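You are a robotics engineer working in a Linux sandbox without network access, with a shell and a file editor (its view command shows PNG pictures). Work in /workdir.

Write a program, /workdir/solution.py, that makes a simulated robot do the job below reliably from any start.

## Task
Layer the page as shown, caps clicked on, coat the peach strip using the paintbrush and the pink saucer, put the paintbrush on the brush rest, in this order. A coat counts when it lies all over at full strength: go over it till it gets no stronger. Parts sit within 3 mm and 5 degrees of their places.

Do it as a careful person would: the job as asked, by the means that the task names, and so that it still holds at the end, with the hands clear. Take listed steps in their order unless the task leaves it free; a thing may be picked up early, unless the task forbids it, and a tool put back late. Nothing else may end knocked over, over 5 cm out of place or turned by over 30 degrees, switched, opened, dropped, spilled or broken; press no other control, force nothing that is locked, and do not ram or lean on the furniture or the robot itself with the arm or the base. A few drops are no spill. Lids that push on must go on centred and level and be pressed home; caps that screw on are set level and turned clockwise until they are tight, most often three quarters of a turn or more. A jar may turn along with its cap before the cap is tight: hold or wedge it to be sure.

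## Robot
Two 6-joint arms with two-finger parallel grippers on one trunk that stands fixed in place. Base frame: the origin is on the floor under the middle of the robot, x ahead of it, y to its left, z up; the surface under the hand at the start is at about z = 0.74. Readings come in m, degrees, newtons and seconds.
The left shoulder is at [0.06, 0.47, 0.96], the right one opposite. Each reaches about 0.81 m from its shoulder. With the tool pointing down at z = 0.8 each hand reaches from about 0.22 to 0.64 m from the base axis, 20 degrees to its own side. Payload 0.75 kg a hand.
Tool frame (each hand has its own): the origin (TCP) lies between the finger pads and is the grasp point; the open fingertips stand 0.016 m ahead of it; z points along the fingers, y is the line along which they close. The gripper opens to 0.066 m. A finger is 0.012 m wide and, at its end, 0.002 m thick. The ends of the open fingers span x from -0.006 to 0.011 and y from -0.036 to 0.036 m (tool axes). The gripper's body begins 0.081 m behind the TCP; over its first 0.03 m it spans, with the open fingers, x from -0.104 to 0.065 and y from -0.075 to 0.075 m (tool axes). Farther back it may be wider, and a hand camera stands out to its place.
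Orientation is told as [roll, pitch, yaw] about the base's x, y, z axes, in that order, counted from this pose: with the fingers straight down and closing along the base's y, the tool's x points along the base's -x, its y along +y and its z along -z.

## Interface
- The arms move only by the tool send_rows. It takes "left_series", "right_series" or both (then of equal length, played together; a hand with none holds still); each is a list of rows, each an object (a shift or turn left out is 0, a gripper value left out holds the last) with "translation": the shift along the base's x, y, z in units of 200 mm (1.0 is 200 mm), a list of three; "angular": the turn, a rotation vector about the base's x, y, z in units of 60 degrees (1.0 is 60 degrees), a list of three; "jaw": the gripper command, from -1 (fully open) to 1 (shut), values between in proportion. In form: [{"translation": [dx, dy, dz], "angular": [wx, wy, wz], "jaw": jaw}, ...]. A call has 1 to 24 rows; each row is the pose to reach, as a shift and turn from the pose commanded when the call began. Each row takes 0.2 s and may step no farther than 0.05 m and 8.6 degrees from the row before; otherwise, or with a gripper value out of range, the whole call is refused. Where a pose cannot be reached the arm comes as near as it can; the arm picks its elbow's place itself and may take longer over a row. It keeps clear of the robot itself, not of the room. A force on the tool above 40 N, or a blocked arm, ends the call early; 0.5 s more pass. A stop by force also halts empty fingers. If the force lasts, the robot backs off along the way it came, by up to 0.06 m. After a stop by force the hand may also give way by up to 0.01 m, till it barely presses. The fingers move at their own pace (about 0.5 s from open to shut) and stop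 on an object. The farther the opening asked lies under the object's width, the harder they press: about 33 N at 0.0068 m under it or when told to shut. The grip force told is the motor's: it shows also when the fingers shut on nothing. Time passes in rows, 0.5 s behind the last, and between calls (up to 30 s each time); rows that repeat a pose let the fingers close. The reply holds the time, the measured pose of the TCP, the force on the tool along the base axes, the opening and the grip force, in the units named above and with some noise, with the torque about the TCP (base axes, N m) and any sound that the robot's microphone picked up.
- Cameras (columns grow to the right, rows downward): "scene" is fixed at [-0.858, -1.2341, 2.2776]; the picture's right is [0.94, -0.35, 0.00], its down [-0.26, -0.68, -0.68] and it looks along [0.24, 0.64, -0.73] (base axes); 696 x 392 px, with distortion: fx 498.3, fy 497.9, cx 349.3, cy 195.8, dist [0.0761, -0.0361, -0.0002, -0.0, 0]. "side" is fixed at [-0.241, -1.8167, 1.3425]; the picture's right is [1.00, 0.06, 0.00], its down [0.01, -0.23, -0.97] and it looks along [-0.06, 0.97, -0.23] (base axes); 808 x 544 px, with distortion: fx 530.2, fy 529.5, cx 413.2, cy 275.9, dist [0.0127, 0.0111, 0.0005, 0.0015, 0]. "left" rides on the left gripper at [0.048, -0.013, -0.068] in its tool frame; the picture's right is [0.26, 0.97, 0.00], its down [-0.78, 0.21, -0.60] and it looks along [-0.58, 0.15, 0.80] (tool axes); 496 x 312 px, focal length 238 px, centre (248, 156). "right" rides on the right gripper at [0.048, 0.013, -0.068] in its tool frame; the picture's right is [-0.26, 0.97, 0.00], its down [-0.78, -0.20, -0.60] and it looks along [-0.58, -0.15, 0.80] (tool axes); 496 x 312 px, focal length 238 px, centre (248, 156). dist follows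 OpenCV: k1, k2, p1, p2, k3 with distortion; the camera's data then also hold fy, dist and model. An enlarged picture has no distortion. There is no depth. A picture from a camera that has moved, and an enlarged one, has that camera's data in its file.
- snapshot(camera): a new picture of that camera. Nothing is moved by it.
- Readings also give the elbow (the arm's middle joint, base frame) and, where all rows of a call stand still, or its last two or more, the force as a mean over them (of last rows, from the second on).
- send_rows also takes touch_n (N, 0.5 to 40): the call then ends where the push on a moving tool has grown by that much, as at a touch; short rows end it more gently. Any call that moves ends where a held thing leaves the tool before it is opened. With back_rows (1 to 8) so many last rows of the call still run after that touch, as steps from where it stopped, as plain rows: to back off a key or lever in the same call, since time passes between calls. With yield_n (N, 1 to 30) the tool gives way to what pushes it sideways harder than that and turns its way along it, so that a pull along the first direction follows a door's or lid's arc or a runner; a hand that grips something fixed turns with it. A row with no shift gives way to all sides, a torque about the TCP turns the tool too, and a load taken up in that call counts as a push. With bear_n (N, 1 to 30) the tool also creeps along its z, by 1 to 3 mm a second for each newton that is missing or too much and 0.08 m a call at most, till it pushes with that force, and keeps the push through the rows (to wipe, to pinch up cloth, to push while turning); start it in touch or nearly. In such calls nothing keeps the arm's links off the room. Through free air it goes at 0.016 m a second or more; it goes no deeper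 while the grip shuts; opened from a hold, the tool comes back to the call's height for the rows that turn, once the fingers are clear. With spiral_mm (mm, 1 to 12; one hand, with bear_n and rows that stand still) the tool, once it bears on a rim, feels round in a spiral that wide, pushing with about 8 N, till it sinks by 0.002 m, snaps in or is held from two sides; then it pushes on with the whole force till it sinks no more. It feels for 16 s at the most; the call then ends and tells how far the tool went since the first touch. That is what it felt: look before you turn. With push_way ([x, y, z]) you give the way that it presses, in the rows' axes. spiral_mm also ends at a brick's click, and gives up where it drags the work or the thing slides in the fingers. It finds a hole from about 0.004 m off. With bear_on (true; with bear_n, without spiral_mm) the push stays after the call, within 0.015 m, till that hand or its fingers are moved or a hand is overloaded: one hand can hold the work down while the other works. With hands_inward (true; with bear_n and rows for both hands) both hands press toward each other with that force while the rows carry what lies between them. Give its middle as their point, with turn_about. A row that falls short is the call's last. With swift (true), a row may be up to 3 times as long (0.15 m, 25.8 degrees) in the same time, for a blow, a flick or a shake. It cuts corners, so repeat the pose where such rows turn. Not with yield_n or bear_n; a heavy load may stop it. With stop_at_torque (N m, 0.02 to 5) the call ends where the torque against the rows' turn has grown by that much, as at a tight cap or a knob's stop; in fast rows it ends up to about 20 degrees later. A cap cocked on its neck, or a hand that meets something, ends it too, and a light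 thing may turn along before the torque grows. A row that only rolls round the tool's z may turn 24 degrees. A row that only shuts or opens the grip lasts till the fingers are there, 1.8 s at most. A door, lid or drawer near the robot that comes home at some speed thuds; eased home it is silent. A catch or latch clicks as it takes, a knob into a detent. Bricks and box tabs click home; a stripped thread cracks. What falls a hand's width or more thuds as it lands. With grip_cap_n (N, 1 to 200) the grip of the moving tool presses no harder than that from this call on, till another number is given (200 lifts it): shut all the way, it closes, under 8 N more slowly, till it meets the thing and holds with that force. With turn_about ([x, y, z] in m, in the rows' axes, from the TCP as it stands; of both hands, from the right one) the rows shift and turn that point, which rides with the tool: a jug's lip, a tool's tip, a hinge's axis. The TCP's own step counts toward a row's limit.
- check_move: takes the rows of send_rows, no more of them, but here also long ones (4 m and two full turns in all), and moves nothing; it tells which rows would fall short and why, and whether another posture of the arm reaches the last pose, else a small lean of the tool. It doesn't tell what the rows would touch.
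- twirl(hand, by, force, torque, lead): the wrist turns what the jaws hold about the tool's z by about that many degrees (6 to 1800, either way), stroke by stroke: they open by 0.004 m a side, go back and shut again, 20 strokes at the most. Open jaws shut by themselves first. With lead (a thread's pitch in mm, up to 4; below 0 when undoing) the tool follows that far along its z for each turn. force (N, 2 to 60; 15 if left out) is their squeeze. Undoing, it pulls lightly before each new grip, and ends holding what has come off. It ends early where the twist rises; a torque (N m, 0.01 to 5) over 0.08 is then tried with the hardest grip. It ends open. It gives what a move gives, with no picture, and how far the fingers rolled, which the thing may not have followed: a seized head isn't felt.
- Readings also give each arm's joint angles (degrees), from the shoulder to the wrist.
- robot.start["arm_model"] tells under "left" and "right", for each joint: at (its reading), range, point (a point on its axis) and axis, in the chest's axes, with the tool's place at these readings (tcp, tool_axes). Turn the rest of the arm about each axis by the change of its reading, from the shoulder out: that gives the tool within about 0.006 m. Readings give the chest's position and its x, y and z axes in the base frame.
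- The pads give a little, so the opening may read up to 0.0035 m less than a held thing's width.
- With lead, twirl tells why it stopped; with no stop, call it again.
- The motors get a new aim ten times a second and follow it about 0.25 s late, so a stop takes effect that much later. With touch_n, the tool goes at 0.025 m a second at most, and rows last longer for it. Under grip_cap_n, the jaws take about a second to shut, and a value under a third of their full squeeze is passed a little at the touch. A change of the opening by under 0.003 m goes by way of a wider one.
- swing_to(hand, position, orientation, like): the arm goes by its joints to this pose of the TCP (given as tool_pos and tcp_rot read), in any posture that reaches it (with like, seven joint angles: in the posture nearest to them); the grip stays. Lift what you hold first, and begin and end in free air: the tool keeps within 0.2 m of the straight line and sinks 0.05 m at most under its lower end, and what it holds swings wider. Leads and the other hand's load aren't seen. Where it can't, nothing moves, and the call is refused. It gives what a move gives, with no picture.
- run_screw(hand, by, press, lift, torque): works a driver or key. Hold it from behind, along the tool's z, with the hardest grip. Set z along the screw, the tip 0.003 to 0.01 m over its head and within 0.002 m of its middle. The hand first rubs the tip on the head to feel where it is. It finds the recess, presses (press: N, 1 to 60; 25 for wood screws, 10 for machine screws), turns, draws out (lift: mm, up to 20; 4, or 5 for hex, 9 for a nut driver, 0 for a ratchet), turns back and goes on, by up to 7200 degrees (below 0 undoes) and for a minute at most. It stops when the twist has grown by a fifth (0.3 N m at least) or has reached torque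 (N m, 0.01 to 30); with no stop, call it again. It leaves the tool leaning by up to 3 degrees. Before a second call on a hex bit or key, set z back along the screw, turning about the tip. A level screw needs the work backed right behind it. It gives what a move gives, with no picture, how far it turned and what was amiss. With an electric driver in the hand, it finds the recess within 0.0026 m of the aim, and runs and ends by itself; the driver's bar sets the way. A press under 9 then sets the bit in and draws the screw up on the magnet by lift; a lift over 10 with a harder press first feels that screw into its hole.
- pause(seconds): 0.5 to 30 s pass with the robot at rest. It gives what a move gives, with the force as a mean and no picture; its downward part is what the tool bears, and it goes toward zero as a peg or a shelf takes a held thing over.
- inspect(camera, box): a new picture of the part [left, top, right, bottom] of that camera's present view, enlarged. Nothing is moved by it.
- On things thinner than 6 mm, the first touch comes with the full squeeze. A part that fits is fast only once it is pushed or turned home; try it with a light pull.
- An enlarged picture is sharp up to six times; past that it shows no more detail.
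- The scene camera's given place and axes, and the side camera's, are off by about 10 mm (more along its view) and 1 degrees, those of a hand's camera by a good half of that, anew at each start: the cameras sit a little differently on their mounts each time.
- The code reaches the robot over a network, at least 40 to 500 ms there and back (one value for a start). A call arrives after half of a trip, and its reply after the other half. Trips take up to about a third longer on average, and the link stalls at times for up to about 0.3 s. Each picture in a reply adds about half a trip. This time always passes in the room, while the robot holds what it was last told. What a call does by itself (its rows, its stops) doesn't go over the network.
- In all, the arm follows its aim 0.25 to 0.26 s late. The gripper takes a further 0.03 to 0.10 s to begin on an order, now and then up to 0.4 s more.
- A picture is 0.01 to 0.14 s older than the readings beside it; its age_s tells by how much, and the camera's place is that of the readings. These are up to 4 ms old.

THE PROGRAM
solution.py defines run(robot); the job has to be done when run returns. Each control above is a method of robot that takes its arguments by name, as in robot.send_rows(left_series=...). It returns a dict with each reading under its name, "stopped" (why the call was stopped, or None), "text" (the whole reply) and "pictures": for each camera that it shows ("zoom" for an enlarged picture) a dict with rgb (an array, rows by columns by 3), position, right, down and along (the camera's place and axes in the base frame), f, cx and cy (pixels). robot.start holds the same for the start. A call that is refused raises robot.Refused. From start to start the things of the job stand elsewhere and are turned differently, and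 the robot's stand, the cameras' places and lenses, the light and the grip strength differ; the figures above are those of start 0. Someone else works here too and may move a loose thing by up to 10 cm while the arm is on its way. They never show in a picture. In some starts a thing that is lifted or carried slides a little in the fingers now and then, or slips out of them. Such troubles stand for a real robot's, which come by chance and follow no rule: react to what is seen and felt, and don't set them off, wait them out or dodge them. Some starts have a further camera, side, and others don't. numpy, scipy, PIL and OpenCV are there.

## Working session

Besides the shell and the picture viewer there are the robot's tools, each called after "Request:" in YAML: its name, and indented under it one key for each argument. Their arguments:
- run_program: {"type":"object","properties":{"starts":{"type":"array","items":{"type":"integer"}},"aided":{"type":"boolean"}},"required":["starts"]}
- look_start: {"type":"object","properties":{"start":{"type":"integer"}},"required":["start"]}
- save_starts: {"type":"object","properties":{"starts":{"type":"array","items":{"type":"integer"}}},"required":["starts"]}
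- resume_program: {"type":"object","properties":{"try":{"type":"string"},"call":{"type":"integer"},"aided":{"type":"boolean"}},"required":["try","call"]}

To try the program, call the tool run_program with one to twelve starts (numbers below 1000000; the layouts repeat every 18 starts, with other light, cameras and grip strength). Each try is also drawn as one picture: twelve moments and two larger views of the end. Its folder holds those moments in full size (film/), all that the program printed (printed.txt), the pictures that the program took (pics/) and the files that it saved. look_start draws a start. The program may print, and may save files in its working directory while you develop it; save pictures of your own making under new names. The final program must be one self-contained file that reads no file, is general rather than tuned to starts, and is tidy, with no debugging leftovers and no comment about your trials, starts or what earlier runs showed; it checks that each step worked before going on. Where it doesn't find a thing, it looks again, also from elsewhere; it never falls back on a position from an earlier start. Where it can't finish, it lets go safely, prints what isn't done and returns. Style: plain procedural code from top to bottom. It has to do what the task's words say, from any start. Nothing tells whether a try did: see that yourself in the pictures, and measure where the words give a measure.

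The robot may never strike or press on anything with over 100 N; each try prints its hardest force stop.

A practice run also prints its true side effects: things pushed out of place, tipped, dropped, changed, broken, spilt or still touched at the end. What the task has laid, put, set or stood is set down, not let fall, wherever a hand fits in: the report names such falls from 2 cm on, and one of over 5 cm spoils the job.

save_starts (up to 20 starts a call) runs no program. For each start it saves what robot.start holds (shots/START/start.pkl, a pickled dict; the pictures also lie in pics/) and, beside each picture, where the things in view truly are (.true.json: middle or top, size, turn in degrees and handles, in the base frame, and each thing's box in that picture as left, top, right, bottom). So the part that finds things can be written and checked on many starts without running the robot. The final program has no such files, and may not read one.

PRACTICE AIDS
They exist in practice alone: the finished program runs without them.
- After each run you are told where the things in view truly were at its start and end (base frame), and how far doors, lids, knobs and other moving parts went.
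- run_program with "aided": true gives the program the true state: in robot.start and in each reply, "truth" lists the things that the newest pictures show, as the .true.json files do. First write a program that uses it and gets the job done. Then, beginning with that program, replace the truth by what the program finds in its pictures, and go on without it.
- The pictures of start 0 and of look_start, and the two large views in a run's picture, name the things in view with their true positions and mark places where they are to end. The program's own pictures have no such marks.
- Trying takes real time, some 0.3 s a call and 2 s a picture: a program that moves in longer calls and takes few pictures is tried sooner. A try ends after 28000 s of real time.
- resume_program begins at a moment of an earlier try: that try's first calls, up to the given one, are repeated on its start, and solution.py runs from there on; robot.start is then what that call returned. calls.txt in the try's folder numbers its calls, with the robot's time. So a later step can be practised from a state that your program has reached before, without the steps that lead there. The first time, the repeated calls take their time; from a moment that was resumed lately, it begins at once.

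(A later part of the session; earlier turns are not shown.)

```bash
cd /workdir; cat src/60_handling.py src/80_caps.py
```

```text
# ---------------------------------------------------------------- picking and placing

def grasp(point, yaw, pitch, lowest):
    """The tool's pose with the pads' middle line through point and the fingertips' lowest corner at that height."""
    tool = hand_pose(point, yaw, pitch) @ pose([-PAD_MIDDLE, 0, 0])
    return tool @ pose([0, 0, (carry(tool, FINGER_TIP)[:, 2].min() - lowest) / np.cos(pitch)])


def ease(arm, tool, points, heights):
    """How easily the hand, given by these points, comes down to that pose: up to 2; minus infinity if it can't.

    A pose like one at which something has failed counts less.
    """
    spare = slack(arm, tool)
    if spare > 0:
        spare = min(spare, slack(arm, shifted(tool, HOVER * UP)))
    free = room(heights, carry(tool, points)) if spare > 0 else -1
    if free < 0:
        return -np.inf
    failures = sum(abs((failed - tool)[:3] * [1, 1, 1, 15]).max() < 0.2 for failed in world.failures)
    return 0.8 * np.sqrt(min(spare / (15 * DEG), 1)) + 1.2 * np.sqrt(min(free / (6 * MM), 1)) - 0.6 * failures


def best(plans):
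    return max((plan for plan in plans if plan and plan.score > -np.inf), key=lambda plan: plan.score, default=None)


def see_before_gripping(arm, thing):
    """Find the thing under the hand. Returns how it lies off the pose it was thought to have.

    A strip that is seen edge on is left at the pose that the views from above gave.
    """
    view, place = look(arm), thing.pose[:3, 3]
    sight(view)
    if thing.kind == "cap":
        turning = 8 if abs(thing.pose[2, 2]) < 0.5 else 0.1
        fit = locate([look(arm, place)], thing, thing.pose, np.r_[3 * MM, 3 * MM, 0.15 * MM, 0.1 * DEG, 0.1 * DEG, turning * DEG], 20, pose(place))
    elif thing.kind in STRIP_WIDTH and tilt(thing.pose) > ASLANT:
        eye = carry(inverse(thing.pose), view.eye[:3, 3])
        if eye[2] < 0.4 * norm(eye):
            return np.eye(4)
        fit = fit_aslant(thing, [view], thing.pose, floor(thing))
    else:
        doubt = np.r_[3 * MM, 3 * MM, 0.4 * MM, DEG, 0.3 * DEG, 1.5 * DEG] if thing is world.brush else spread(3, 1.5)
        fit = locate([view], thing, thing.pose, doubt, 9)
    if not fit.seen:
        thing.lost = True
        raise Setback("the %s has moved" % NAMES[thing.kind])
    return fit.pose @ inverse(thing.pose)


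def reach_down(plan, points):
    """Look at plan.thing once more, and bring these points of the hand to just over their places. Returns the tool's goal."""
    arm, thing = plan.arm, plan.thing
    make_way(arm)
    arm.jaw = max(plan.width, 0.038)
    travel(arm, shifted(plan.tool, HOVER * UP))
    world.failures.append(plan.tool)
    moved = see_before_gripping(arm, thing)
    thing.pose, tool = moved @ thing.pose, moved @ plan.tool
    if norm(tool[:3, 3] - plan.tool[:3, 3]) > 8 * MM:
        raise Setback("the %s has moved" % NAMES[thing.kind])
    arm.jaw = plan.width
    move(arm, shifted(tool, 0.012 * UP), step=0.01)
    if settle(arm, shifted(tool, 0.012 * UP), 2 * MM, points) > 6 * MM:
        raise Setback("the hand doesn't get to the " + NAMES[thing.kind])
    return tool


def take(plan):
    """Pick up plan.thing with plan.arm at plan.tool, coming with the fingers plan.width apart."""
    arm, thing = plan.arm, plan.thing
    tool = reach_down(plan, FINGER_TIP)
    move(arm, tool, step=0.005)
    settle(arm, tool, MM, FINGER_TIP, 3)
    if push(arm) > TOUCH:
        send(arm, [command_for(arm, told_joints(arm), AT_REST)])
    set_jaw(arm, 0, 10 if thing.kind in STRIP_WIDTH else 200)
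    if abs(opening(arm) + 0.002 - WIDTH[thing.kind]) > 0.005:
        thing.lost = True
        let_go(arm, plan.width)
        raise Setback("the fingers missed the " + NAMES[thing.kind])
    world.failures.pop()
    arm.held, arm.source = thing, Record(pose=thing.pose, tool=tool, width=plan.width)
    arm.grip = inverse(thing.pose) @ tool @ pose(difference(tool, where(arm))[:3] * [1, 0, 1])


def fit_grip(arm, view, grips, pivot, doubt):
    """Find how the held thing sits in the fingers: near one of these grips, but for a slip about the pivot (tool's frame)."""
    thing, tool, fits = arm.held, where(arm), []
    for grip, (more, reach) in product(grips, ((0.5, 9), (1, 20), (2, 30))):
        fit = locate([view], thing, tool @ inverse(grip), doubt * more, reach, tool @ pivot)
        fit.score = fit.count - 1.5 * norm(difference(tool @ pivot, fit.moved @ tool @ pivot) / doubt) ** 2
        fit.score -= abs(grip - grips[0])[0, 3] / MM
        fits.append(fit)
    fit = best(fit for fit in fits if fit.seen)
    if not fit:
        raise Setback("the %s sits badly in the fingers" % NAMES[thing.kind])
    thing.pose, arm.grip = fit.pose, inverse(fit.pose) @ tool


def see_held(arm, slides=(0,)):
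    """Look at a strip or a cap in the fingers, allowing for these slides along its x. Returns the view."""
    view = look(arm)
    sight(view)
    if arm.held.kind == "cap":
        view = look(arm, arm.held.pose[:3, 3] - 0.015 * UP)
    fit_grip(arm, view, [shifted(arm.grip, [by, 0, 0]) for by in slides], pose(), np.array([3 * MM, 0.6 * MM, 3 * MM, DEG, 4 * DEG, DEG]))
    return view


def let_go(arm, width):
    """Open the fingers to that width and draw them up and clear, along their pads."""
    if arm.held:
        arm.held.pose, arm.held = where(arm) @ inverse(arm.grip), None
    set_jaw(arm, width)
    across = where(arm)[:3, 1]
    move(arm, within_reach(arm, shifted(where(arm), HOVER * (UP - across[2] * across))), step=0.012)


def set_down(arm, tool, width):
    """Carry what is held till the tool is at that pose, and let go of it."""
    travel(arm, shifted(tool, 0.012 * UP))
    settle(arm, shifted(tool, 0.012 * UP), 2 * MM)
    move(arm, tool, step=0.004)
    let_go(arm, width)


def put_back(arm):
    """Set what is held down where it came from; the brush goes on its rest if it can."""
    thing = arm.held
    if thing:
        frames = (ON_REST, arm.source.pose) if thing is world.brush else ()
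        laying = next(filter(None, (plan_laying(frame, arm.grip, relief(thing)) for frame in frames)), None)
        set_down(arm, laying.tool if laying else shifted(arm.source.tool, 2 * MM * UP), arm.source.width)
        thing.lost = True


def keep_trying(step, *arguments):
    """Do the step; after a setback, empty the hands and begin it again."""
    for attempt in range(8):
        try:
            for arm in (world.left, world.right) if attempt else ():
                put_back(arm)
            return step(*arguments)
        except Setback as setback:
            reason = str(setback)
    raise Trouble(reason)


# ---------------------------------------------------------------- the caps

CAP_PITCHES = (0, 10, 20, 27, 34, 40, 45, -15, -30)
CAP_OPENINGS, CAP_RELEASE = (0.03, 0.023), 0.021


def cap_grasp(middle, yaw, pitch, above):
    """The tool's pose on an upright cap, with the fingertips that far above its bottom."""
    return grasp(middle + (above / 2 + 0.5 * MM) * UP, yaw, pitch * DEG, middle[2] - 6 * MM + above)


def turn_to_cap(arm, middle, pitch, above, widths, heights):
    """The best heading and opening of the hand at an upright cap."""
    plans = []
    for width, yaw in product(widths, range(-150, 151, 15)):
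        tool = cap_grasp(middle, bearing(middle - arm.shoulder) + yaw * DEG, pitch, above)
        score = ease(arm, tool, hand_points(width), heights) - abs(yaw) / 400 + 50 * (width - widths[0])
        plans.append(Record(score=score, arm=arm, tool=tool, width=width, pitch=pitch, above=above))
    return best(plans)


def ways_to_seat(post):
    """How the arms could hold a cap on this post, the best way first."""
    heights, middle = relief(post), post.pose[:3, 3] + 6 * MM * UP
    ways = [turn_to_cap(arm, middle, pitch, above, [CAP_RELEASE], heights)
            for arm, pitch, above in product((world.right, world.left), CAP_PITCHES[:-2], (3.5 * MM, 5 * MM))]
    for way in filter(None, ways):
        way.score -= (way.pitch / 40) ** 2 + 150 * way.above
    return sorted(filter(None, ways), key=lambda way: -way.score)


def plan_seating(cap, ways):
    """The best way to take this cap straight to its post, or None."""
    heights, plans = relief(cap), []
    for way in ways if tilt(cap.pose) < 20 * DEG else ():
        plan = turn_to_cap(way.arm, cap.pose[:3, 3], way.pitch, way.above, CAP_OPENINGS, heights)
        if plan:
            plan.score, plan.thing, plan.way = plan.score + way.score, cap, way
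            plans.append(plan)
    return best(plans)


def free_spots(heights, arms, count=8):
    """Places on the bare board with room for a cap and the fingers, as near to these arms as can be."""
    ring = turned(((0, 0), (12, 0)), 8)
    spots = [np.array([x, y, BOARD_TOP]) for x, y in product(np.arange(-0.13, 0.131, 0.02), np.arange(-0.4, 0.401, 0.02))]
    spots = [spot for spot in spots if (abs(height_at(heights[::len(ROOMS) - 1], spot + ring) - BOARD_TOP) < MM).all()]
    return sorted(spots, key=lambda spot: max(abs(norm(spot[:2] - arm.shoulder[:2]) - 0.45) for arm in arms))[:count]


def takes_for_standing(arm, cap, heights):
    """Ways to grip a cap, each with the hand's pitch at which it is then set down nearer to upright.

    Where something stands in the way, the fingers take it a little to one side, or less deep.
    """
    middle, axis, takes = cap.pose[:3, 3], cap.pose[:3, 2], []
    if axis[2] > 0.5:
        for pitch, above, aside in product(CAP_PITCHES, (3 * MM, 5.5 * MM), turned(((0, 0), (2.5, 0)), 4)[3:]):
            plan = turn_to_cap(arm, middle + aside, pitch, above, CAP_OPENINGS, heights)
            if plan:
                plan.score -= 120 * (above - 3 * MM + norm(aside))
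                takes.append((plan, pitch))
        return takes
    lying = axis[2] > -0.5
    yaws = bearing(axis) + np.arange(4) * np.pi / 2 if lying else np.arange(0, 360, 20) * DEG
    asides = np.outer([0, 2, 4, -2], axis) * MM if lying else turned(((0, 0), (2.5, 0)), 4)[3:]
    for yaw, pitch, width, aside, above in product(yaws, (-42, -34, -25, -15, 0, 20, 30, 40, 48), CAP_OPENINGS, asides, (0, 2 * MM)):
        tool = grasp(middle + aside, yaw, pitch * DEG, middle[2] - 5 * MM + above)
        score = ease(arm, tool, hand_points(width), heights) + 50 * (width - CAP_OPENINGS[0]) - 120 * norm(aside) - 250 * above
        plan = Record(score=score, tool=tool, width=width, pitch=pitch)
        way = round(-axis @ rz(yaw)[:, 0]) if lying else np.sign(pitch)
        takes += [(plan, pitch - way * by) for by in (0, 65, 75, 85) if -42 <= pitch - way * by <= 48 and score > -np.inf]
    return takes


def plan_standing(cap, seater):
    """The best way to turn a cap toward upright, or to bring it where that arm can get at it; None if there is none."""
    heights, plans = relief(cap), []
    for arm in (world.right, world.left):
        takes = takes_for_standing(arm, cap, heights)
        takes = sorted(takes, key=lambda take: take[0].score + abs(take[0].pitch - take[1]) / 25, reverse=True)[:12]
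        for spot, (plan, pitch), yaw in product(free_spots(heights, (arm, seater)), takes, range(-120, 121, 30)):
            tool = hand_pose(spot, bearing(spot - arm.shoulder) + yaw * DEG, pitch * DEG)
            held = tool @ inverse(plan.tool) @ cap.pose
            lowest = min(carry(held, CAP)[:, 2].min(), carry(tool, FINGER_TIP)[:, 2].min())
            tool = shifted(tool, np.r_[spot[:2] - held[:2, 3], BOARD_TOP + 1.5 * MM - lowest])
            score = plan.score + ease(arm, tool, hand_points(CAP_OPENINGS[-1]), heights) - abs(yaw) / 400 - (pitch / 60) ** 2
            score += abs(plan.pitch - pitch) / 25 - 8 * max(norm(spot[:2] - seater.shoulder[:2]), 0.5)
            plans.append(Record(score=score, arm=arm, thing=cap, tool=plan.tool, width=plan.width, goal=tool))
    return best(plans)


def seat_cap(plan, post):
    """Take a cap and press it on the post till it clicks."""
    arm, cap = plan.arm, plan.thing
    take(plan)
    seat = pose(post.pose[:3, 3] + 6 * MM * UP, plan.way.tool[:3, :3] @ arm.grip[:3, :3].T)
    for offset in np.array([(0, 0, 0), (0, 0, 0), (1.5, 0, 0), (-1.5, 0, 0)]) * MM:
        travel(arm, within_reach(arm, shifted(seat @ arm.grip, 0.022 * UP)))
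        view = see_held(arm)
        fit = locate([view], post, post.pose, np.r_[MM, MM, 0.5 * MM, np.full(3, 0.1 * DEG)], 13)
        goal = shifted(seat @ arm.grip, offset + (fit.pose - post.pose)[:3, 3] * (fit.share > 0.5))
        if slack(arm, goal) < -DEG or height_over(relief(cap, post)[0], carry(goal, hand_points(opening(arm)))).min() < 0:
            break
        if settle(arm, shifted(goal, 0.011 * UP), points=carry(inverse(arm.grip), [-6 * MM * UP])) > 2.5 * MM:
            continue
        world.sounds = []
        move(arm, shifted(goal, 0.004 * UP), step=0.003)
        press(arm, goal, 12)
        if world.sounds[-1:] != ["snap"] and where(arm)[2, 3] < goal[2, 3] + 0.004:
            press(arm, goal, 22)
        if world.sounds[-1:] == ["snap"]:
            let_go(arm, CAP_RELEASE)
            cap.pose, post.cap = seat, cap
            return
        move(arm, shifted(where(arm), 0.015 * UP), step=0.005)
    world.failures.append(plan.way.tool)
    raise Setback("a cap doesn't click on its post")


def bears_cap(view, post):
    inside = fill(np.zeros(view.fingers.shape, np.uint8), view, carry(shifted(post.pose, 6 * MM * UP), CAP)) & ~view.fingers > 0
    return np.sum(brassiness(view.rgb)[inside] > 0.35) > 0.35 * inside.sum()


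def press_home(post, way):
    """Press on a cap that has been left on its post, with the tips of the shut fingers."""
    arm, corners = way.arm, carry(way.tool, FINGER_TIP[::2])
    goal = shifted(way.tool, post.pose[:3, 3] + 0.012 * UP - corners[corners[:, 2] < corners[:, 2].min() + MM].mean(0))
    arm.jaw = 0
    travel(arm, shifted(goal, 0.012 * UP))
    settle(arm, shifted(goal, 0.012 * UP), points=FINGER_TIP)
    move(arm, shifted(goal, 0.004 * UP), step=0.003)
    press(arm, goal, 22)
    let_go(arm, 0)


def stock_caps():
    """Look closely at all that may be a cap, and search the table if that leaves none."""
    for cap in loose_caps():
        if cap.lost:
            world.caps.remove(cap)
            note_caps(look_around(cap.pose[:3, 3]))
    for arm in (None, world.right, world.left, world.right):
        if arm:
            note_caps(tour(arm))
        for cap in loose_caps():
            if not cap.checked:
                check_cap(cap)
        if loose_caps():
            return
    raise Trouble("no more caps are to be found")


def cap_post(post):
    """Put a cap on this post. Where no upright cap is in easy reach, one is first stood up or brought nearer."""
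    ways = ways_to_seat(post)
    if not ways:
        raise Trouble("a post is out of reach")
    for cap in loose_caps():
        if cap.lost and norm(cap.pose[:2, 3] - post.pose[:2, 3]) < 0.02 and bears_cap(look_at(ways[0].arm, post.pose[:3, 3], 0.14), post):
            press_home(post, ways[0])
            cap.pose, cap.lost, post.cap = shifted(post.pose, 6 * MM * UP), False, cap
            return
    for margin in (0.5, 0.5, 0.5, 0.9, 0.9, 3, 3):
        stock_caps()
        caps = sorted(loose_caps(), key=lambda cap: tilt(cap.pose) + norm(cap.pose[:2, 3] - ways[0].arm.shoulder[:2]))
        plan = best(plan_seating(cap, [way for way in ways if way.score > ways[0].score - margin][:10]) for cap in caps)
        if plan:
            return seat_cap(plan, post)
        plan = next(filter(None, (plan_standing(cap, ways[0].arm) for cap in caps)), None)
        if plan:
            take(plan)
            set_down(plan.arm, plan.goal, CAP_OPENINGS[-1])
            plan.thing.checked = False
    raise Trouble("the caps that are left can't be gripped")
```

```bash
cd /workdir; cat src/85_brush.py src/87_paint.py src/90_job.py
```

```text
# ---------------------------------------------------------------- the brush

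BRUSH_OPENING, BRUSH_RELEASE = 0.03, 0.022
SHALLOW, DEEP = (6 * MM, 4.5 * MM), (8.5 * MM, 7.5 * MM)


def brush_pose(place, yaw, slope=0.0):
    return pose(place, rz(yaw) @ ry(slope))


def level_brush(frame):
    return brush_pose(frame[:3, 3], bearing(frame[:, 0]), -np.arcsin(frame[2, 0]))


def rolled(grip, degrees):
    """The grip, rolled about the handle."""
    return pose(rotation=rx(degrees * DEG)) @ grip


def centred(grip, roll):
    """The grip with the handle midway between the pads and along them, rolled by that many degrees."""
    handle = inverse(grip)
    return rolled(inverse(pose(handle[:3, 3] * [1, 0, 1], ry(np.arctan2(-handle[2, 0], handle[0, 0])))), roll)


def roll_of(grip):
    return np.arctan2(grip[2, 1], abs(grip[1, 1])) * np.sign(grip[1, 1]) / DEG


def pitch_of(grip):
    return np.arcsin(grip[0, 2])


def brush_grips(xs, pitches, depths, ways=(1,)):
    """Poses of the tool in the brush's frame; pitches are counted toward the bristles, from across the handle."""
    return [Record(tool=grasp(np.array([x, 0, 0]), (way < 0) * np.pi, way * pitch * DEG, -below), x=x, pitch=pitch, score=100 * below)
            for x, pitch, below, way in product(xs, pitches, depths, ways)]


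def rate_grips(frame, grips, heights):
    """Plans to take a brush that lies at that pose, one for each of these grips that can be had."""
    plans, points = [], hand_points(BRUSH_OPENING)
    for grip in grips:
        tool = level_brush(frame) @ grip.tool
        score = grip.score + ease(world.right, tool, points, heights)
        plans.append(Record(score=score, arm=world.right, thing=world.brush, tool=tool, width=BRUSH_OPENING, grip=grip))
    return sorted((plan for plan in plans if plan.score > -np.inf), key=lambda plan: -plan.score)


def plan_laying(frame, grip, heights):
    """The best pose of the tool to lay the brush there, so nearly flat that it settles flat; None if there is none."""
    plans, points = [], hand_points(BRUSH_RELEASE)
    for askew, drop in product((0, 0.3, 0.6), (1, 2.5, 4, 7)):
        tool = shifted(frame @ rolled(grip, -askew * roll_of(grip)), drop * MM * UP)
        plans.append(Record(score=ease(world.right, tool, points, heights) - askew - drop / 5, tool=tool))
    return best(plans)


def lay_brush(frame):
    arm = world.right
    plan = plan_laying(frame, arm.grip, relief(world.brush))
    if not plan:
        raise Setback("the paintbrush has shifted in the fingers")
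    set_down(arm, plan.tool, BRUSH_RELEASE)
    see_brush()


def see_brush():
    """Find the brush anew from above. It may have rolled onto another side of its handle."""
    brush, doubt = world.brush, np.r_[4 * MM, 3 * MM, MM, 5 * DEG, 2 * DEG, 3 * DEG]
    view = look_at(world.right, brush.pose[:3, 3], 0.22)
    fits = [locate([view], brush, level_brush(brush.pose) @ pose(rotation=rx(roll * DEG)), doubt, 9) for roll in (0, 55, -55)]
    fit = max(fits, key=lambda fit: fit.count - 10 * tilt(fit.pose))
    brush.pose, brush.lost = fit.pose, not fit.seen
    if tilt(brush.pose) < 30 * DEG:
        lay_flat(brush)
    seek(brush)


def carrying_grips(heights):
    """Grips with which the brush can be taken from level ground and laid across the empty supports of a strip."""
    grips = brush_grips((0.015, 0, -0.015, -0.076), (15, 30, 45), SHALLOW)
    for grip in grips:
        layings = [plan_laying(ON_SUPPORTS, rolled(grip.tool, roll), heights) for roll in (-30, 30)]
        grip.score += min(laying.score if laying else -3 for laying in layings) - 12 * abs(grip.x - 0.005)
    return [grip for grip in grips if plan_laying(ON_SUPPORTS, grip.tool, heights)]


def clear_places(heights):
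    """Poses in which the brush would lie flat, with a score for how far it is from all else."""
    bare = [cv2.distanceTransform(np.uint8(abs(heights[0] - ground) < MM), cv2.DIST_L2, 3) * CELL for ground in (BOARD_TOP, 0)]
    places = []
    for x, y, yaw in product(np.arange(-0.08, 0.101, 0.02), np.arange(-0.54, -0.19, 0.015), range(-45, 106, 15)):
        for ground, clearances in zip((BOARD_TOP, 0), bare):
            frame = brush_pose([x, y, ground + 6.5 * MM], yaw * DEG)
            ends = carry(frame, np.linspace([-0.096, 0, 0], BRUSH_TIP, 12))
            clearance = height_at(clearances, ends).min()
            if clearance > 0.014 and abs(ends[:, 0]).max() < 0.17 and ends[:, 1].min() > -0.56:
                places.append((min(clearance, 0.04) * 60, frame))
    return sorted(places, key=lambda pair: -pair[0])


def move_brush_aside():
    """Lay the brush flat on a clear spot."""
    brush, arm = world.brush, world.right
    seek(brush)
    grips = brush_grips((0.015, 0, 0.03, -0.02, 0.045, -0.04), (0, 15, -15, 30, -30), (7.5 * MM, *SHALLOW), (1, -1))
    for grip in grips:
        grip.score -= 15 * abs(grip.x - 0.015) + abs(grip.pitch) / 40 + 0.4 * grip.score
    heights, points, plans = relief(brush), hand_points(BRUSH_OPENING), []
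    takes = rate_grips(brush.pose, grips, heights)[:10]
    later_grips = sorted(carrying_grips(relief(brush, *world.strips, *world.caps)), key=lambda grip: -grip.score)[:6]
    for clear, frame in clear_places(heights)[:80]:
        for later, plan in product(rate_grips(frame, later_grips, heights)[:1], takes):
            goal = frame @ plan.grip.tool
            goal = shifted(goal, max(1.5 * MM, frame[2, 3] - 5.5 * MM - carry(goal, FINGER_TIP)[:, 2].min()) * UP)
            plans.append(Record(score=plan.score + clear + later.score + ease(arm, goal, points, heights), take=plan, goal=goal))
    plan = best(plans)
    if not plan:
        raise Trouble("the paintbrush can't be gripped")
    take(plan.take)
    set_down(arm, plan.goal, BRUSH_OPENING)
    see_brush()


# ---------------------------------------------------------------- painting

PAINT_TOP, STROKE_END, STROKE_LANES = PAGE_TOP + 3 * LAYER, 0.061, (-7 * MM, 12 * MM)
PATCHES, FULL_STRENGTH = np.linspace(-0.063, 0.063, 7), 0.75
MOST_ROUNDS, MOST_CREEP = 24, 14 * DEG


def aim_brush(place, sink, grip, yaws, slopes, heights):
    """The best pose of the brush's tip, that far past the place, with the tool's pose as seen from the tip."""
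    aims, hold = [], pose(-BRUSH_TIP) @ grip
    points = np.vstack([hand_points(WIDTH["brush"]), carry(inverse(grip), HANDLE)])
    for yaw, slope in product(yaws, slopes):
        tip = brush_pose(place - sink * np.sin(slope * DEG) * UP, yaw * DEG, slope * DEG)
        score = ease(world.right, tip @ hold, points, heights) - abs(yaw - yaws[0]) / 150 - abs(slope - slopes[0]) / 25
        aims.append(Record(score=score, tip=tip, hold=hold))
    return best(aims)


def stroke_ends(grip, heights):
    """The aims of the brush at the far and the near end of a stroke; None for one that is out of reach."""
    return [aim_brush([x, 0, PAINT_TOP], 0.011, grip, yaws, (35, 30, 25, 21), heights)
            for x, yaws in ((STROKE_END, (50, 40, 60, 30, 70)), (-STROKE_END, (70, 80, 60, 90, 50)))]


def painting_grips(heights):
    """Deep grips with which the strip is in reach and the brush can be laid on its rest, however the handle gives way.

    The middle of the handle is the firmer hold; its end serves where the strip is too far for that.
    """
    grips = brush_grips((-0.017, -0.076), (50, 45, 38, 30), DEEP)
    for grip, roll in product(grips, (-30, 0, 30)):
        tool = rolled(grip.tool @ pose(rotation=ry(8 * DEG)), roll)
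        needs = [stroke_ends(tool, heights)[0], plan_laying(ON_REST, tool, heights)]
        grip.score += sum(need.score if need else -7 for need in needs) / 3 + 30 * grip.x
    return [grip for grip in grips if grip.score > max(grip.score for grip in grips) - 0.8]


def take_for_painting():
    """Take the brush deep between the fingers. For that it has to lie high: on its rest, or else on the supports."""
    brush = world.brush
    for _ in range(6):
        seek(brush)
        heights, flat = relief(brush), abs(brush.pose[2, 2]) > np.cos(15 * DEG)
        plan = flat and best(rate_grips(brush.pose, painting_grips(heights), heights))
        if plan:
            return take(plan)
        plan = flat and best(rate_grips(brush.pose, carrying_grips(heights), heights))
        if plan:
            take(plan)
            show_brush()
            lay_brush(ON_SUPPORTS)
        else:
            move_brush_aside()
    raise Trouble("the paintbrush can't be gripped for painting")


def watch_page():
    """Bring the left hand to where its camera sees the whole page and what is held beside it."""
    arm = world.left
    post = within_reach(arm, hand_pose([0, 0.24, 0.22], -90 * DEG, 8 * DEG))
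    if norm(where(arm)[:3, 3] - post[:3, 3]) > 0.02:
        arm.jaw = WIDEST
        travel(arm, post)


def rough_grip(view, grip):
    """The grip, slid along the handle and turned between the pads till bristles and handle match the view best."""
    tool, axis = where(world.right), np.outer([40, 50, 70, 80, 90, 98, 102, 106, 110, 125], [MM, 0, 0])

    def match(tried):
        pixels = project(view, carry(tool @ inverse(tried), axis))
        bristles = sample(cue(view, "bristles"), pixels).clip(max=np.median(cue(view, "bristles")[::8, ::8]) + 40)
        return bristles[5:9].mean() - bristles[[4, 9]].mean() + 0.1 * sample(cue(view, "handle"), pixels[:4]).mean()

    return max((shifted(grip, [x * MM, 0, 0]) @ pose(rotation=ry(by * DEG))
                for x, by in product(range(-20, 21, 2), np.arange(-15, 15.1, 0.5))), key=match)


def show_brush():
    """Let the left camera find how the brush sits in the fingers. Returns whether there is paint on the bristles.

    The handle has six sides, and under load it rolls till two of them lie against the pads.
    """
    arm = world.right
    unrolled = centred(arm.grip, 0)
    travel(arm, within_reach(arm, brush_pose([0.03, -0.11, 0.06], 20 * DEG, 25 * DEG) @ pose(-BRUSH_TIP) @ unrolled))
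    watch_page()
    sight(look(world.left))
    view = look(world.left, carry(where(arm) @ inverse(arm.grip), [0.1, 0, 0]), 0.2)
    unrolled = rough_grip(view, unrolled)
    fit_grip(arm, view, [rolled(unrolled, roll) for roll in (0, -30, 30)], inverse(unrolled) @ pose([unrolled[0, 3], 0, 0]),
             np.array([2 * MM, 1.2 * MM, 1.5 * MM, 3 * DEG, 2 * DEG, 0.7 * DEG]))
    inside = fill(np.zeros(view.fingers.shape, np.uint8), view, carry(world.brush.pose, BRISTLES)) > 0
    arm.grip = centred(arm.grip, 30 * np.clip(round(roll_of(arm.grip) / 30), -1, 1))
    return np.sum(cue(view, "paint")[inside] > 30) > 0.25 * inside.sum()


def shades():
    """How light the coat is against the bare ends of the strip, in patches along either edge."""
    view = look(world.left, [0, 0, PAINT_TOP], 0.26)
    coated, bare = (from_above(view, xs, np.r_[-23:-13, 14:24] * MM, PAINT_TOP)[0][..., 1:].sum(-1)
                    for xs in (np.add.outer(PATCHES, np.arange(-7, 8) * MM).ravel(), np.r_[-97:-78, 79:98] * MM))
    return cv2.resize(coated, (2, len(PATCHES)), interpolation=cv2.INTER_AREA) / np.percentile(bare, 65)


def dip(deeper):
    """Stand the bristles in the paint, and let them soak."""
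    arm, saucer = world.right, world.saucer
    seek(saucer)
    doubt = np.r_[4 * MM, 4 * MM, 0.1 * MM, 0.3 * DEG, 0.3 * DEG, 0.1 * DEG]
    fit = locate([look_at(arm, saucer.pose[:3, 3], 0.21)], saucer, saucer.pose, doubt, 13)
    saucer.pose, saucer.lost = fit.pose, not fit.seen
    seek(saucer)
    pool = carry(saucer.pose, POOL).mean(0)
    yaws = bearing(pool - arm.shoulder) / DEG + np.r_[0:181:20, -20:-180:-20]
    aim = aim_brush(pool, deeper, arm.grip, yaws, (78, 74, 70, 84, 90, 62, 54, 46), relief(world.brush, saucer))
    if not aim:
        raise Setback("the saucer is out of the brush's reach")
    travel(arm, shifted(aim.tip @ aim.hold, 0.02 * UP))
    move(arm, aim.tip @ aim.hold, step=0.006)
    note(world.robot.pause(seconds=3))
    move(arm, shifted(where(arm), HOVER * UP), step=0.012)


def stroke(patches, deeper):
    """Brush up one side of the strip and down the other, over these patches, several times."""
    arm = world.right
    far, near = stroke_ends(arm.grip, relief(world.brush))
    middle = [tip for tip in [near.tip] + between(near.tip, far.tip, 0.012, 5 * DEG)
              if patches[0] - 0.018 < tip[0, 3] < patches[-1] + 0.018]
    tips = [shifted(tip, [0, lane, -deeper]) for lane, way in zip(STROKE_LANES, (-1, 1)) for tip in middle[::way]]
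    tips = tips * max(3, 48 // len(tips)) + tips[:1]
    travel(arm, shifted(tips[0] @ far.hold, 0.02 * UP))
    move(arm, tips[0] @ far.hold, step=0.005)
    move(arm, *[within_reach(arm, tip @ far.hold) for tip in tips], step=0.016)
    move(arm, shifted(where(arm), HOVER * UP), step=0.012)


def held_well():
    """Whether the brush, which turns between the pads as it works, still sits well enough for a round of strokes."""
    arm = world.right
    crept = pitch_of(inverse(arm.source.pose) @ arm.source.tool) - pitch_of(arm.grip)
    return crept < MOST_CREEP and all(stroke_ends(arm.grip, relief(world.brush)))


def coat_strip():
    """Dip and brush till the coat is dark all along the strip and one more round over all of it leaves it no stronger."""
    idle = 0
    take_for_painting()
    show_brush()
    before = shades()
    world.bare = before if world.bare is None else world.bare
    while world.rounds < MOST_ROUNDS:
        world.rounds += 1
        if not held_well():
            lay_brush(ON_REST)
            take_for_painting()
            show_brush()
        dip(min(idle, 3) * 2 * MM)
        pale, wet = (before / world.bare).max(1) > FULL_STRENGTH, show_brush()
        if wet and not held_well():
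            continue
        if wet:
            stroke(PATCHES[pale] if pale.any() else PATCHES, min(idle, 4) * MM)
            show_brush()
        now = shades()
        before, idle = now, idle + 1 if (before - now).max() < 0.04 else 0
        if wet and idle and not pale.any():
            return
    print("The coat may not be at full strength everywhere.")


def rest_brush():
    """Lay the brush on its rest, and once or twice more if it rolls off the middle."""
    brush = world.brush
    for _ in range(3):
        if not world.right.held:
            seek(brush)
            if lies_on(brush, ON_REST) and norm((brush.pose - ON_REST)[:2, 3]) < 2.8 * MM:
                return
            take_for_painting()
            show_brush()
        lay_brush(ON_REST)
    if not lies_on(brush, ON_REST):
        raise Setback("the paintbrush doesn't lie on its rest")


# ---------------------------------------------------------------- the job

def set_up(robot):
    world.robot, world.reply, world.sounds, world.failures = robot, robot.start, [], []
    world.bare, world.rounds = None, 0
    world.left, world.right = make_arm("left", -1), make_arm("right", 1)
    lay_out_board()
    for arm in (world.left, world.right):
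        swing(arm, told_joints(arm))


def survey():
    views = calibrate_arm(world.right)
    find(world.brush, views)
    find(world.saucer, views)
    note_caps(views + calibrate_arm(world.left))


def clear_brush():
    seek(world.brush)
    if not lies_on(world.brush, ON_REST):
        move_brush_aside()


def check_page():
    """See that every post has its cap, and cap it anew if not."""
    park(world.right)
    watch_page()
    sight(look(world.left))
    views = {side: look(world.left, [side * POST_X, 0, 0.04], 0.15) for side in (1, -1)}
    for post in filter(lambda post: post.cap, world.posts):
        if not bears_cap(views[np.sign(post.pose[0, 3])], post):
            post.cap.lost, post.cap = True, None
    for post in filter(lambda post: not post.cap, world.posts):
        cap_post(post)


def withdraw():
    for arm in (world.right, world.left):
        put_back(arm)
        park(arm)


def run(robot):
    set_up(robot)
    steps = [("finding the things", survey), ("getting the paintbrush out of the way", clear_brush)]
    steps += [("laying the %s layer" % kind, lay_layer, level) for level, (kind, _) in enumerate(LAYERS)]
    steps += [("capping post %d" % number, cap_post, post) for number, post in enumerate(world.posts, 1)]
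    steps += [("checking the page", check_page), ("coating the peach strip", coat_strip), ("laying the paintbrush on its rest", rest_brush)]
    try:
        while steps:
            keep_trying(*steps[0][1:])
            steps.pop(0)
    except (Trouble, robot.Refused) as trouble:
        print("Stopped: %s. Not done: %s." % (trouble, "; ".join(step[0] for step in steps)))
    try:
        keep_trying(withdraw)
    except (Trouble, robot.Refused) as trouble:
        print("The arms are not drawn back: %s." % trouble)
```

```bash
cd /workdir; cat src/50_find.py src/70_strips.py
```

```text
# ---------------------------------------------------------------- finding things

def sight_line(view, pixel, heights, above):
    """Where the ray through this pixel first comes that near to the ground."""
    ray = view.eye[:3, :3] @ np.r_[(pixel - view.centre) / view.f, 1]
    points = view.eye[:3, 3] + np.arange(0.03, 0.6, 0.001)[:, None] * ray / norm(ray)
    low = np.flatnonzero(height_over(heights, points) < above)
    return points[low[0]] if len(low) else None


def floor(*without):
    """The height of what a thing may lie on."""
    return relief(*without, world.brush, world.saucer, *world.caps, *world.posts, *world.fixtures[1:])[0]


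def on_table(place):
    return -0.28 < place[0] < 0.26 and -0.63 < place[1] < 0.6 and place[2] < 0.06


def brass_spots(view):
    """Places in this view where there may be a loose cap."""
    heights, brass = floor(), brassiness(view.rgb)
    around = cv2.medianBlur((brass.clip(0, 1) * 255).astype(np.uint8), 41) / 255
    mask = cv2.morphologyEx(np.uint8((brass > 0.42) & (brass > around + 0.1) & ~view.fingers), cv2.MORPH_CLOSE, np.ones((5, 5)))
    _, _, stats, middles = cv2.connectedComponentsWithStats(mask)
    spots = []
    for (_, _, wide, high, area), middle in zip(stats[1:], middles[1:]):
        place = sight_line(view, middle, heights, 6.5 * MM)
        if place is not None and on_table(place) and min(norm(p.pose[:2, 3] - place[:2]) for p in world.posts) > 0.011:
            size = view.f * 0.014 / depth(view, place)
            if size > 8 and area > 0.15 * size ** 2 and max(wide, high) < 3 * size:
                spots.append(place)
    return spots


def face_shades(view, frame, height, radii):
    """The brightness of a cap's face on rings of these radii."""
    pixels = project(view, carry(frame, turned([(r, height) for r in radii])))
    return np.log(sample(view.rgb[..., 1], pixels) + 10).reshape(len(radii), -1)


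def fit_cap(view, place):
    """The cap near that place, be it upright, lying or upside down; None if there is none."""
    grounds = np.unique(height_at(floor(), place + turned(((0, 0), (6, 0)), 8)))
    ray = (place - view.eye[:3, 3]) / norm(place - view.eye[:3, 3])
    attitudes = [(np.eye(3), 6, 0.5), (ry(np.pi), 6, 0.5)] + [(rz(a * DEG) @ ry(np.pi / 2), 7, 15) for a in range(0, 360, 30)]
    best, best_score = None, -np.inf
    for ground, (rotation, height, turning) in product(grounds, attitudes):
        middle = place + ray * (ground + height * MM - place[2]) / ray[2]
        cap = body("cap", pose(middle, rotation), CAP, checked=True)
        fit = locate([view], cap, cap.pose, np.r_[4 * MM, 4 * MM, 0.7 * MM, DEG, DEG, turning * DEG], 13, pose(middle))
        cap.pose, cap.lost = fit.pose, not fit.seen
        facing = ray @ cap.pose[:3, 2]
        face = -6 if facing > 0 else 4.8
        rim = np.mean(np.ptp(face_shades(view, cap.pose, face, (6.1, 7, 7.9)), axis=0) > 0.08)
        flat = face_shades(view, cap.pose, face, (4.7, 5.4))
        inner = face_shades(view, cap.pose, face, (2.4, 3, 3.3, 3.6))
        hole = np.mean(flat.min(0) - inner.min(0) > 0.1 + 2 * np.ptp(flat, axis=0))
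        score = fit.share + 0.15 * rim + np.clip(1.5 * facing, -0.5, 0.5) * (hole - 0.35) - 0.35 * np.clip(-1.5 * facing, 0, 0.5)
        if score > best_score and (rotation[2, 2] > -0.5 or hole > 0.5):
            best, best_score = cap, score
    return None if best.lost else best


def likely_poses(views, kind, length, width, height, count):
    """Where a level bar of that size and kind stands out best in the views."""
    cell, half = 0.002, 340
    xs = ys = cell * np.arange(-half, half)
    rows = abs(xs) < 0.3
    total, weight = np.zeros((2, len(xs), len(ys)), np.float32)
    for view in views:
        top, shown = from_above(view, xs[rows], ys, height)
        near = shown / (((xs[rows, None] - view.eye[0, 3]) ** 2 + (ys - view.eye[1, 3]) ** 2 + 0.02) ** 3).astype(np.float32)
        top = top @ np.float32(CUES[kind])
        total[rows] += near * (abs(top - cv2.blur(top, (7, 7))) if kind == "black" else top)
        weight[rows] += near
    image = np.where(weight > 0, total / (weight + 1e-9), total.sum() / (weight.sum() + 1e-9)).astype(np.float32)
    long, wide, found = round(length / cell), round(width / cell), []
    for yaw in np.arange(0, np.pi, 4 * DEG) if length > width else [0]:
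        to_board = cv2.getRotationMatrix2D((half, half), yaw / DEG, 1)
        level = cv2.warpAffine(image, to_board, image.shape, flags=cv2.WARP_INVERSE_MAP | cv2.INTER_LINEAR, borderMode=cv2.BORDER_REPLICATE)
        sides, ends = cv2.blur(level, (3, long)), cv2.blur(level, (wide, 3))
        sides = np.maximum(np.roll(sides, wide // 2 + 4, 1), np.roll(sides, -(wide // 2) - 4, 1))
        ends = np.maximum(np.roll(ends, long // 2 + 4, 0), np.roll(ends, -(long // 2) - 4, 0))
        score = cv2.blur(level, (wide, long)) - 0.8 * sides - 0.2 * ends
        for _ in range(count):
            _, best, _, (column, row) = cv2.minMaxLoc(score)
            cv2.circle(score, (column, row), 15, -np.inf, -1)
            found.append((best, pose(rz(yaw) @ [xs[row], ys[column], height], rz(yaw))))
    poses = []
    for _, frame in sorted(found, key=lambda pair: -pair[0]):
        if on_table(frame[:3, 3]) and all(norm(frame[:3, 3] - other[:3, 3]) > 0.03 for other in poses):
            poses.append(frame)
    return poses[:count]


def lay_flat(brush):
    """A brush that is seen about flat on level ground, its rest or the supports, lies exactly so."""
    axis = np.linspace([-0.09, 0, 0], [0.09, 0, 0], 7)
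    grounds = height_at(floor(), carry(brush.pose, axis))
    heights = [(grounds[0] + 6.8 * MM, 1.2 * DEG)] * int(np.ptp(grounds) < MM) + [(seat[2, 3], 0) for seat in (ON_REST, ON_SUPPORTS) if lies_on(brush, seat)]
    for height, slope in heights:
        flat = brush_pose([*brush.pose[:2, 3], height], bearing(brush.pose[:, 0]), slope)
        if norm(carry(flat, axis) - carry(brush.pose, axis)).max() < 0.007:
            brush.pose = flat


def lies_on(brush, seat):
    supports = np.array([[-0.046, 0, 0], [0.044, 0, 0]])
    return (abs(carry(brush.pose, supports) - carry(seat, supports)) < [0.025, 0.008, 0.007]).all()


def hue_shares(views, strip, frame):
    """How much of a strip's face at that pose has the right hue in these views, piece by piece along it."""
    shares, (low, high) = [], STRIP_WARMTH[strip.kind]
    for x in np.linspace(-0.086, 0.086, 8):
        piece = carry(frame, block((0.024, STRIP_WIDTH[strip.kind] - 0.008, 0), 0.004) + [x, 0, LAYER])
        hues = np.concatenate([warmth(view, piece) - view.arm.white for view in views])
        shares += [np.mean((hues > low) & (hues < high))] if len(hues) else []
    return np.array(shares or [0])


def low_edge(strip, frame):
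    """The middle of the strip's lower long edge, in its own frame."""
    return pose([0, -np.sign(frame[2, 1]) * STRIP_WIDTH[strip.kind] / 2, 0])


def edge_gap(strip, frame, heights):
    """How high the lower edge of a strip at that pose is over the ground there or close by."""
    lines = [np.linspace([-0.1, y, 0], [0.1, y, 0], 11) for y in (-4 * MM, 0, 4 * MM)]
    edge = frame @ low_edge(strip, frame)
    return min((np.median(edge[2, 3] + edge[2, 0] * line[:, 0] - height_at(heights, carry(edge, line))) for line in lines), key=abs)


def fit_aslant(strip, views, frame, heights):
    """Fit a strip that leans on something, with its lower edge on the ground."""
    frame = shifted(frame, -edge_gap(strip, frame, heights) * UP)
    pivot = pose((frame @ low_edge(strip, frame))[:3, 3], rz(bearing(frame[:, 0])))
    return locate(views, strip, frame, np.r_[4 * MM, 4 * MM, 0.2 * MM, 12 * DEG, DEG, 2 * DEG], 9, pivot)


def strip_fits(strip, views):
    """Fits of a strip to the views: where it stands out, where it was, and on posts or supports, flat or on edge."""
    frames = [frame for height in (0.016, 0.034)
              for frame in likely_poses(views, strip.kind, STRIP_LENGTH, STRIP_WIDTH[strip.kind], height, 5)]
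    frames = [pose(frame[:3, 3] - LAYER * UP, rz(wrap(bearing(frame[:, 0]), np.pi))) for frame in frames]
    frames += [pose([0, y, PAGE_TOP + 2 * LAYER]) for y in (-POST_Y, 0, POST_Y)] + [pose([0, y, PAGE_TOP]) for _, y in SUPPLY]
    fits, heights, doubt = [], floor(strip), np.r_[8 * MM, 6 * MM, 8 * MM, 10 * DEG, 4 * DEG, 4 * DEG]
    for frame, roll in product(frames + [strip.pose], (0, -20, 20, -35, 35)):
        if hue_shares(views, strip, frame).mean() > 0.6:
            fit = locate(views, strip, frame @ pose(rotation=rx(roll * DEG)), doubt, 13)
            fit = locate(views, strip, fit.pose, doubt / 2, 6)
            if tilt(fit.pose) > ASLANT:
                fit = fit_aslant(strip, views, fit.pose, heights)
            fit.count *= (hue_shares(views, strip, fit.pose).min() - 0.35) / (0.1 + norm((fit.pose - strip.pose)[:2, 3])) / (2 + tilt(fit.pose))
            fits += [fit] * int(edge_gap(strip, fit.pose, heights) > -0.005)
    return fits


def find(thing, views):
    """Seek a strip, the brush or the saucer all over these views."""
    if thing is world.brush:
        doubt = np.r_[12 * MM, 5 * MM, 8 * MM, 5 * DEG, 8 * DEG, 4 * DEG]
        fits = [locate(views, thing, frame @ pose(rotation=rz(way)), doubt, 13)
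                for frame in likely_poses(views, "handle", 0.19, 0.012, 0.024, 3) for way in (0, np.pi)]
    elif thing is world.saucer:
        doubt = np.r_[8 * MM, 8 * MM, 5 * MM, 8 * DEG, 8 * DEG, 0.1 * DEG]
        fits = [locate(views, thing, shifted(frame, -4 * MM * UP), doubt, 13)
                for frame in likely_poses(views, "paint", 0.056, 0.056, 0.018, 1)]
    else:
        fits = strip_fits(thing, views)
    twins = [other for other in things() if other.kind == thing.kind and other is not thing]
    fits = [fit for fit in fits if fit.seen and fit.count > 0 and all(norm(twin.pose[:2, 3] - fit.pose[:2, 3]) > 0.025 for twin in twins)]
    if fits:
        thing.pose, thing.lost = max(fits, key=lambda fit: fit.count).pose, False
        if thing is world.brush:
            lay_flat(thing)
    return bool(fits)


def nearer_arm(place):
    return min(world.left, world.right, key=lambda arm: norm(place[:2] - arm.shoulder[:2]))


def look_at(arm, place, distance, way=0):
    """A picture from that far off, as steep as can be, with the hand turned by about way degrees.

    An empty hand looks between its fingers, a full one past them.
    """
    ray = arm.mount[:3, :3] @ [0.5, -0.4, 1] if arm.held else np.array([0, 0, 0.016]) - arm.mount[:3, 3]
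    aim = pose(-arm.mount[:3, 3] - distance * ray / norm(ray))
    arm.jaw = arm.jaw if arm.held else WIDEST
    heights, points, outward = relief(arm.held)[-1], laden_hand(arm), bearing(place - arm.shoulder)
    for yaw, pitch in sorted(product(range(-150, 151, 30), range(-25, 40, 10)), key=lambda pair: abs(pair[0] - way) / 5 + pair[1]):
        tool = hand_pose(place, outward + yaw * DEG, pitch * DEG) @ aim
        if slack(arm, tool) > 0 and height_over(heights, carry(tool, points)).min() > 0.01:
            break
    else:
        tool = within_reach(arm, hand_pose(place + distance * UP, outward))
    make_way(arm)
    travel(arm, tool)
    view = look(arm)
    sight(view)
    return view


def look_around(place):
    return [look_at(nearer_arm(place), place + [0, by, 0], 0.27, way) for by, way in ((0, 0), (0.08, 60), (-0.08, -60))]


def seek(thing):
    """Find a lost thing again: around its last place, or else anywhere on the table."""
    if thing.lost and not find(thing, look_around(thing.pose[:3, 3])):
        if not any(find(thing, tour(arm)) for arm in (world.right, world.left)):
            raise Trouble("the %s isn't to be found" % NAMES[thing.kind])


def loose_caps():
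    return [cap for cap in world.caps if all(post.cap is not cap for post in world.posts)]


def note_caps(views):
    """Note where the views show brass that isn't accounted for, the most often seen first."""
    spots = np.array([spot for view in views for spot in brass_spots(view)])
    for near in sorted((spots[norm(spots - spot) < 0.012] for spot in spots), key=len, reverse=True):
        place = np.median(near, axis=0)
        if all(norm(cap.pose[:2, 3] - place[:2]) > 0.013 for cap in world.caps):
            world.caps.append(body("cap", pose(place), CAP, checked=False))


def check_cap(cap):
    """Look closely at what seems to be a cap. It is put right or struck off."""
    place = cap.pose[:3, 3]
    arm, found = nearer_arm(place), None
    spots = [spot for spot in brass_spots(look_at(arm, place, 0.16)) if norm(spot - place) < 0.02]
    world.caps.remove(cap)
    if spots:
        place = min(spots, key=lambda spot: norm(spot - place))
        found = fit_cap(look(arm, place), place)
    if found and all(norm(other.pose[:3, 3] - found.pose[:3, 3]) > 0.008 for other in world.caps if other.checked):
        world.caps.append(found)


# ---------------------------------------------------------------- the strips

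HOLES = np.array([[-POST_X, 0, 0], [POST_X, 0, 0]])
DRAWN_OUT = -0.054


def lies_at(strip, frame):
    """Whether the strip has both holes where they are at that pose; on posts they can't be off by just a little."""
    gaps = abs(carry(strip.pose, HOLES) - carry(frame, HOLES))
    return (gaps < [0.006, 0.004, 0.004]).all() and tilt(strip.pose) < 15 * DEG


def on_journal(strip):
    return abs(strip.pose[1, 3]) < 0.11


def plan_strip(strip, source, seat):
    """The best way to take the strip from the source pose to the seat, or None."""
    width = min(WIDEST, STRIP_WIDTH[strip.kind] + 0.014)
    heights, points, plans = relief(strip), hand_points(width), []
    for arm, x, pitch, deep in product((world.left, world.right), (-0.073, -0.03, 0.0, 0.04), range(0, 51, 10), (1, 0)):
        lowest = -(1.2 + 4.8 * np.sin(pitch * DEG)) * MM if deep else 0.7 * MM
        grip, drop = grasp([x, 0, LAYER / 2], 0, pitch * DEG, lowest), 1.2 * MM - min(lowest, -0.8 * MM)
        score = ease(arm, source @ grip, points, heights) + ease(arm, shifted(seat @ grip, drop * UP), points, heights)
        score += 2 * deep - abs(pitch - 10) / (40 if deep else 15) - 16 * x - norm(source[:2, 3] - seat[:2, 3])
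        plans.append(Record(score=score, arm=arm, thing=strip, tool=source @ grip, grip=grip, width=width, seat=seat, drop=drop))
    return best(plans)


def move_strip(plan):
    """Take a strip and lower it to its seat, its holes over the posts."""
    arm, strip, seat = plan.arm, plan.thing, plan.seat
    take(plan)
    tops = [post.pose[2, 3] + POST_FREE for post in world.posts if abs(post.pose[1, 3] - seat[1, 3]) < 0.01]
    for attempt in range(4):
        travel(arm, shifted(seat @ arm.grip, (0.05 - seat[2, 3]) * UP))
        see_held(arm, (0, -7 * MM, 7 * MM) if attempt else (0,))
        holes = carry(inverse(arm.grip), HOLES)
        settle(arm, shifted(seat @ arm.grip, (max(tops, default=0.03) + 0.003 - seat[2, 3]) * UP), points=holes)
        move(arm, shifted(seat @ arm.grip, plan.drop * UP), step=0.004)
        if carry(where(arm), holes)[:, 2].max() < seat[2, 3] + plan.drop + 0.004:
            break
        move(arm, shifted(where(arm), 0.02 * UP), step=0.01)
    else:
        raise Setback("the %s doesn't go over its posts" % NAMES[strip.kind])
    let_go(arm, min(WIDEST, STRIP_WIDTH[strip.kind] + 0.010))
    strip.lost, view = True, look(arm)
    sight(view)
    fit = locate([view], strip, seat, spread(3, 1.5), 9)
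    strip.pose = fit.pose
    if not (fit.seen and lies_at(strip, seat)):
        raise Setback("the %s doesn't lie in its place" % NAMES[strip.kind])
    strip.lost = False


def stops_for(strip):
    """Where a strip may wait on its way: on supports that are wide enough or, if narrow, beside the posts on a blue strip."""
    stops = [pose([0, y, PAGE_TOP]) for kind, y in SUPPLY if STRIP_WIDTH[kind] > STRIP_WIDTH[strip.kind] - 0.003]
    stops += [pose([-0.035, y, PAGE_TOP + LAYER]) for y in (-0.063, 0.063) if strip.kind == "black"]
    heights = relief(strip)[0]
    return [stop for stop in stops if (height_over(heights, carry(stop, strip.points)) > -MM).all()]


def plan_righting(strip):
    """A way to take a strip that lies aslant as if it lay flatter, and to let it down on supports; None if there is none."""
    roll, edge = np.arcsin(strip.pose[2, 1]), low_edge(strip, strip.pose)
    stops = [stop for stop in stops_for(strip) if stop[2, 3] == PAGE_TOP]
    for less, lift in product((10 * DEG, 16 * DEG, 22 * DEG), (0, 2 * MM, 4 * MM)):
        source = shifted(strip.pose @ edge @ pose(rotation=rx(-np.clip(roll, -less, less))) @ inverse(edge), lift * UP)
        plan = best(plan_strip(strip, source, stop) for stop in stops)
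        if plan:
            plan.tool = shifted(plan.tool, -lift * UP)
            return plan


def draw_out(strip):
    """Hook a corner of the shut fingertips into the strip's near hole, and draw its end out from between its neighbours."""
    hole, heights, points, plans = carry(strip.pose, HOLES[0] + MM * UP), relief(strip), hand_points(0), []
    way = (DRAWN_OUT - strip.pose[0, 3]) * strip.pose[:3, 0] * [1, 1, 0]
    for arm, yaw, pitch in product((world.left, world.right), range(-90, 91, 30), (40, 32, 25)):
        tool = hand_pose(hole, yaw * DEG, pitch * DEG) @ pose(-FINGER_TIP[2])
        score = sum(ease(arm, shifted(tool, share * way), points, heights) for share in (0, 0.5, 1)) + abs(yaw) / 60 + pitch / 20
        plans.append(Record(score=score, arm=arm, thing=strip, tool=tool, width=0))
    plan = best(plans)
    if plan:
        tool = reach_down(plan, FINGER_TIP[2:3])
        move(plan.arm, shifted(tool, -1.5 * MM * UP), shifted(tool, way - 1.5 * MM * UP), step=0.004)
        let_go(plan.arm, 0)


def free_strip(strip):
    """Deal with a strip that can't be taken to its place as it lies."""
    plan, low = plan_righting(strip), (strip.pose @ low_edge(strip, strip.pose))[2, 3] < BOARD_TOP + 0.006
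    if strip.pose[0, 3] > DRAWN_OUT + 0.012 and (low or not plan):
        draw_out(strip)
    elif plan:
        take(plan)
        set_down(plan.arm, shifted(plan.seat @ plan.grip, plan.drop * UP), plan.width)
    strip.lost = True


def lay_layer(level):
    """Lay the strips of one layer. A place that no one arm can serve comes first; its strip goes by way of a stop."""
    kind, places = LAYERS[level]
    strips = [strip for strip in world.strips if strip.kind == kind]
    seats = [pose([0, y, PAGE_TOP + level * LAYER]) for y in places]
    for _ in range(10):
        for strip in world.strips:
            seek(strip)
        for strip in strips:
            strip.pose = next((seat for seat in seats if lies_at(strip, seat)), strip.pose)
        empty = [seat for seat in seats if not any(lies_at(strip, seat) for strip in strips)]
        if not empty:
            return
        loose = [strip for strip in strips if not any(lies_at(strip, seat) for seat in seats)]
        loose = list(filter(on_journal, loose)) or loose
        plans = [best(plan_strip(strip, strip.pose, seat) for strip in loose) for seat in empty]
        unserved = [seat for seat, plan in zip(empty, plans) if not plan and not on_journal(loose[0])]
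        relays = [plan_strip(strip, strip.pose, stop) for strip, seat in product(loose, unserved)
                  for stop in stops_for(strip) if plan_strip(strip, stop, seat)]
        plan = best(relays) or best(plans)
        if plan:
            move_strip(plan)
        else:
            free_strip(max(loose, key=lambda strip: tilt(strip.pose)))
    raise Trouble("the %s can't be brought to its place" % NAMES[kind])
```

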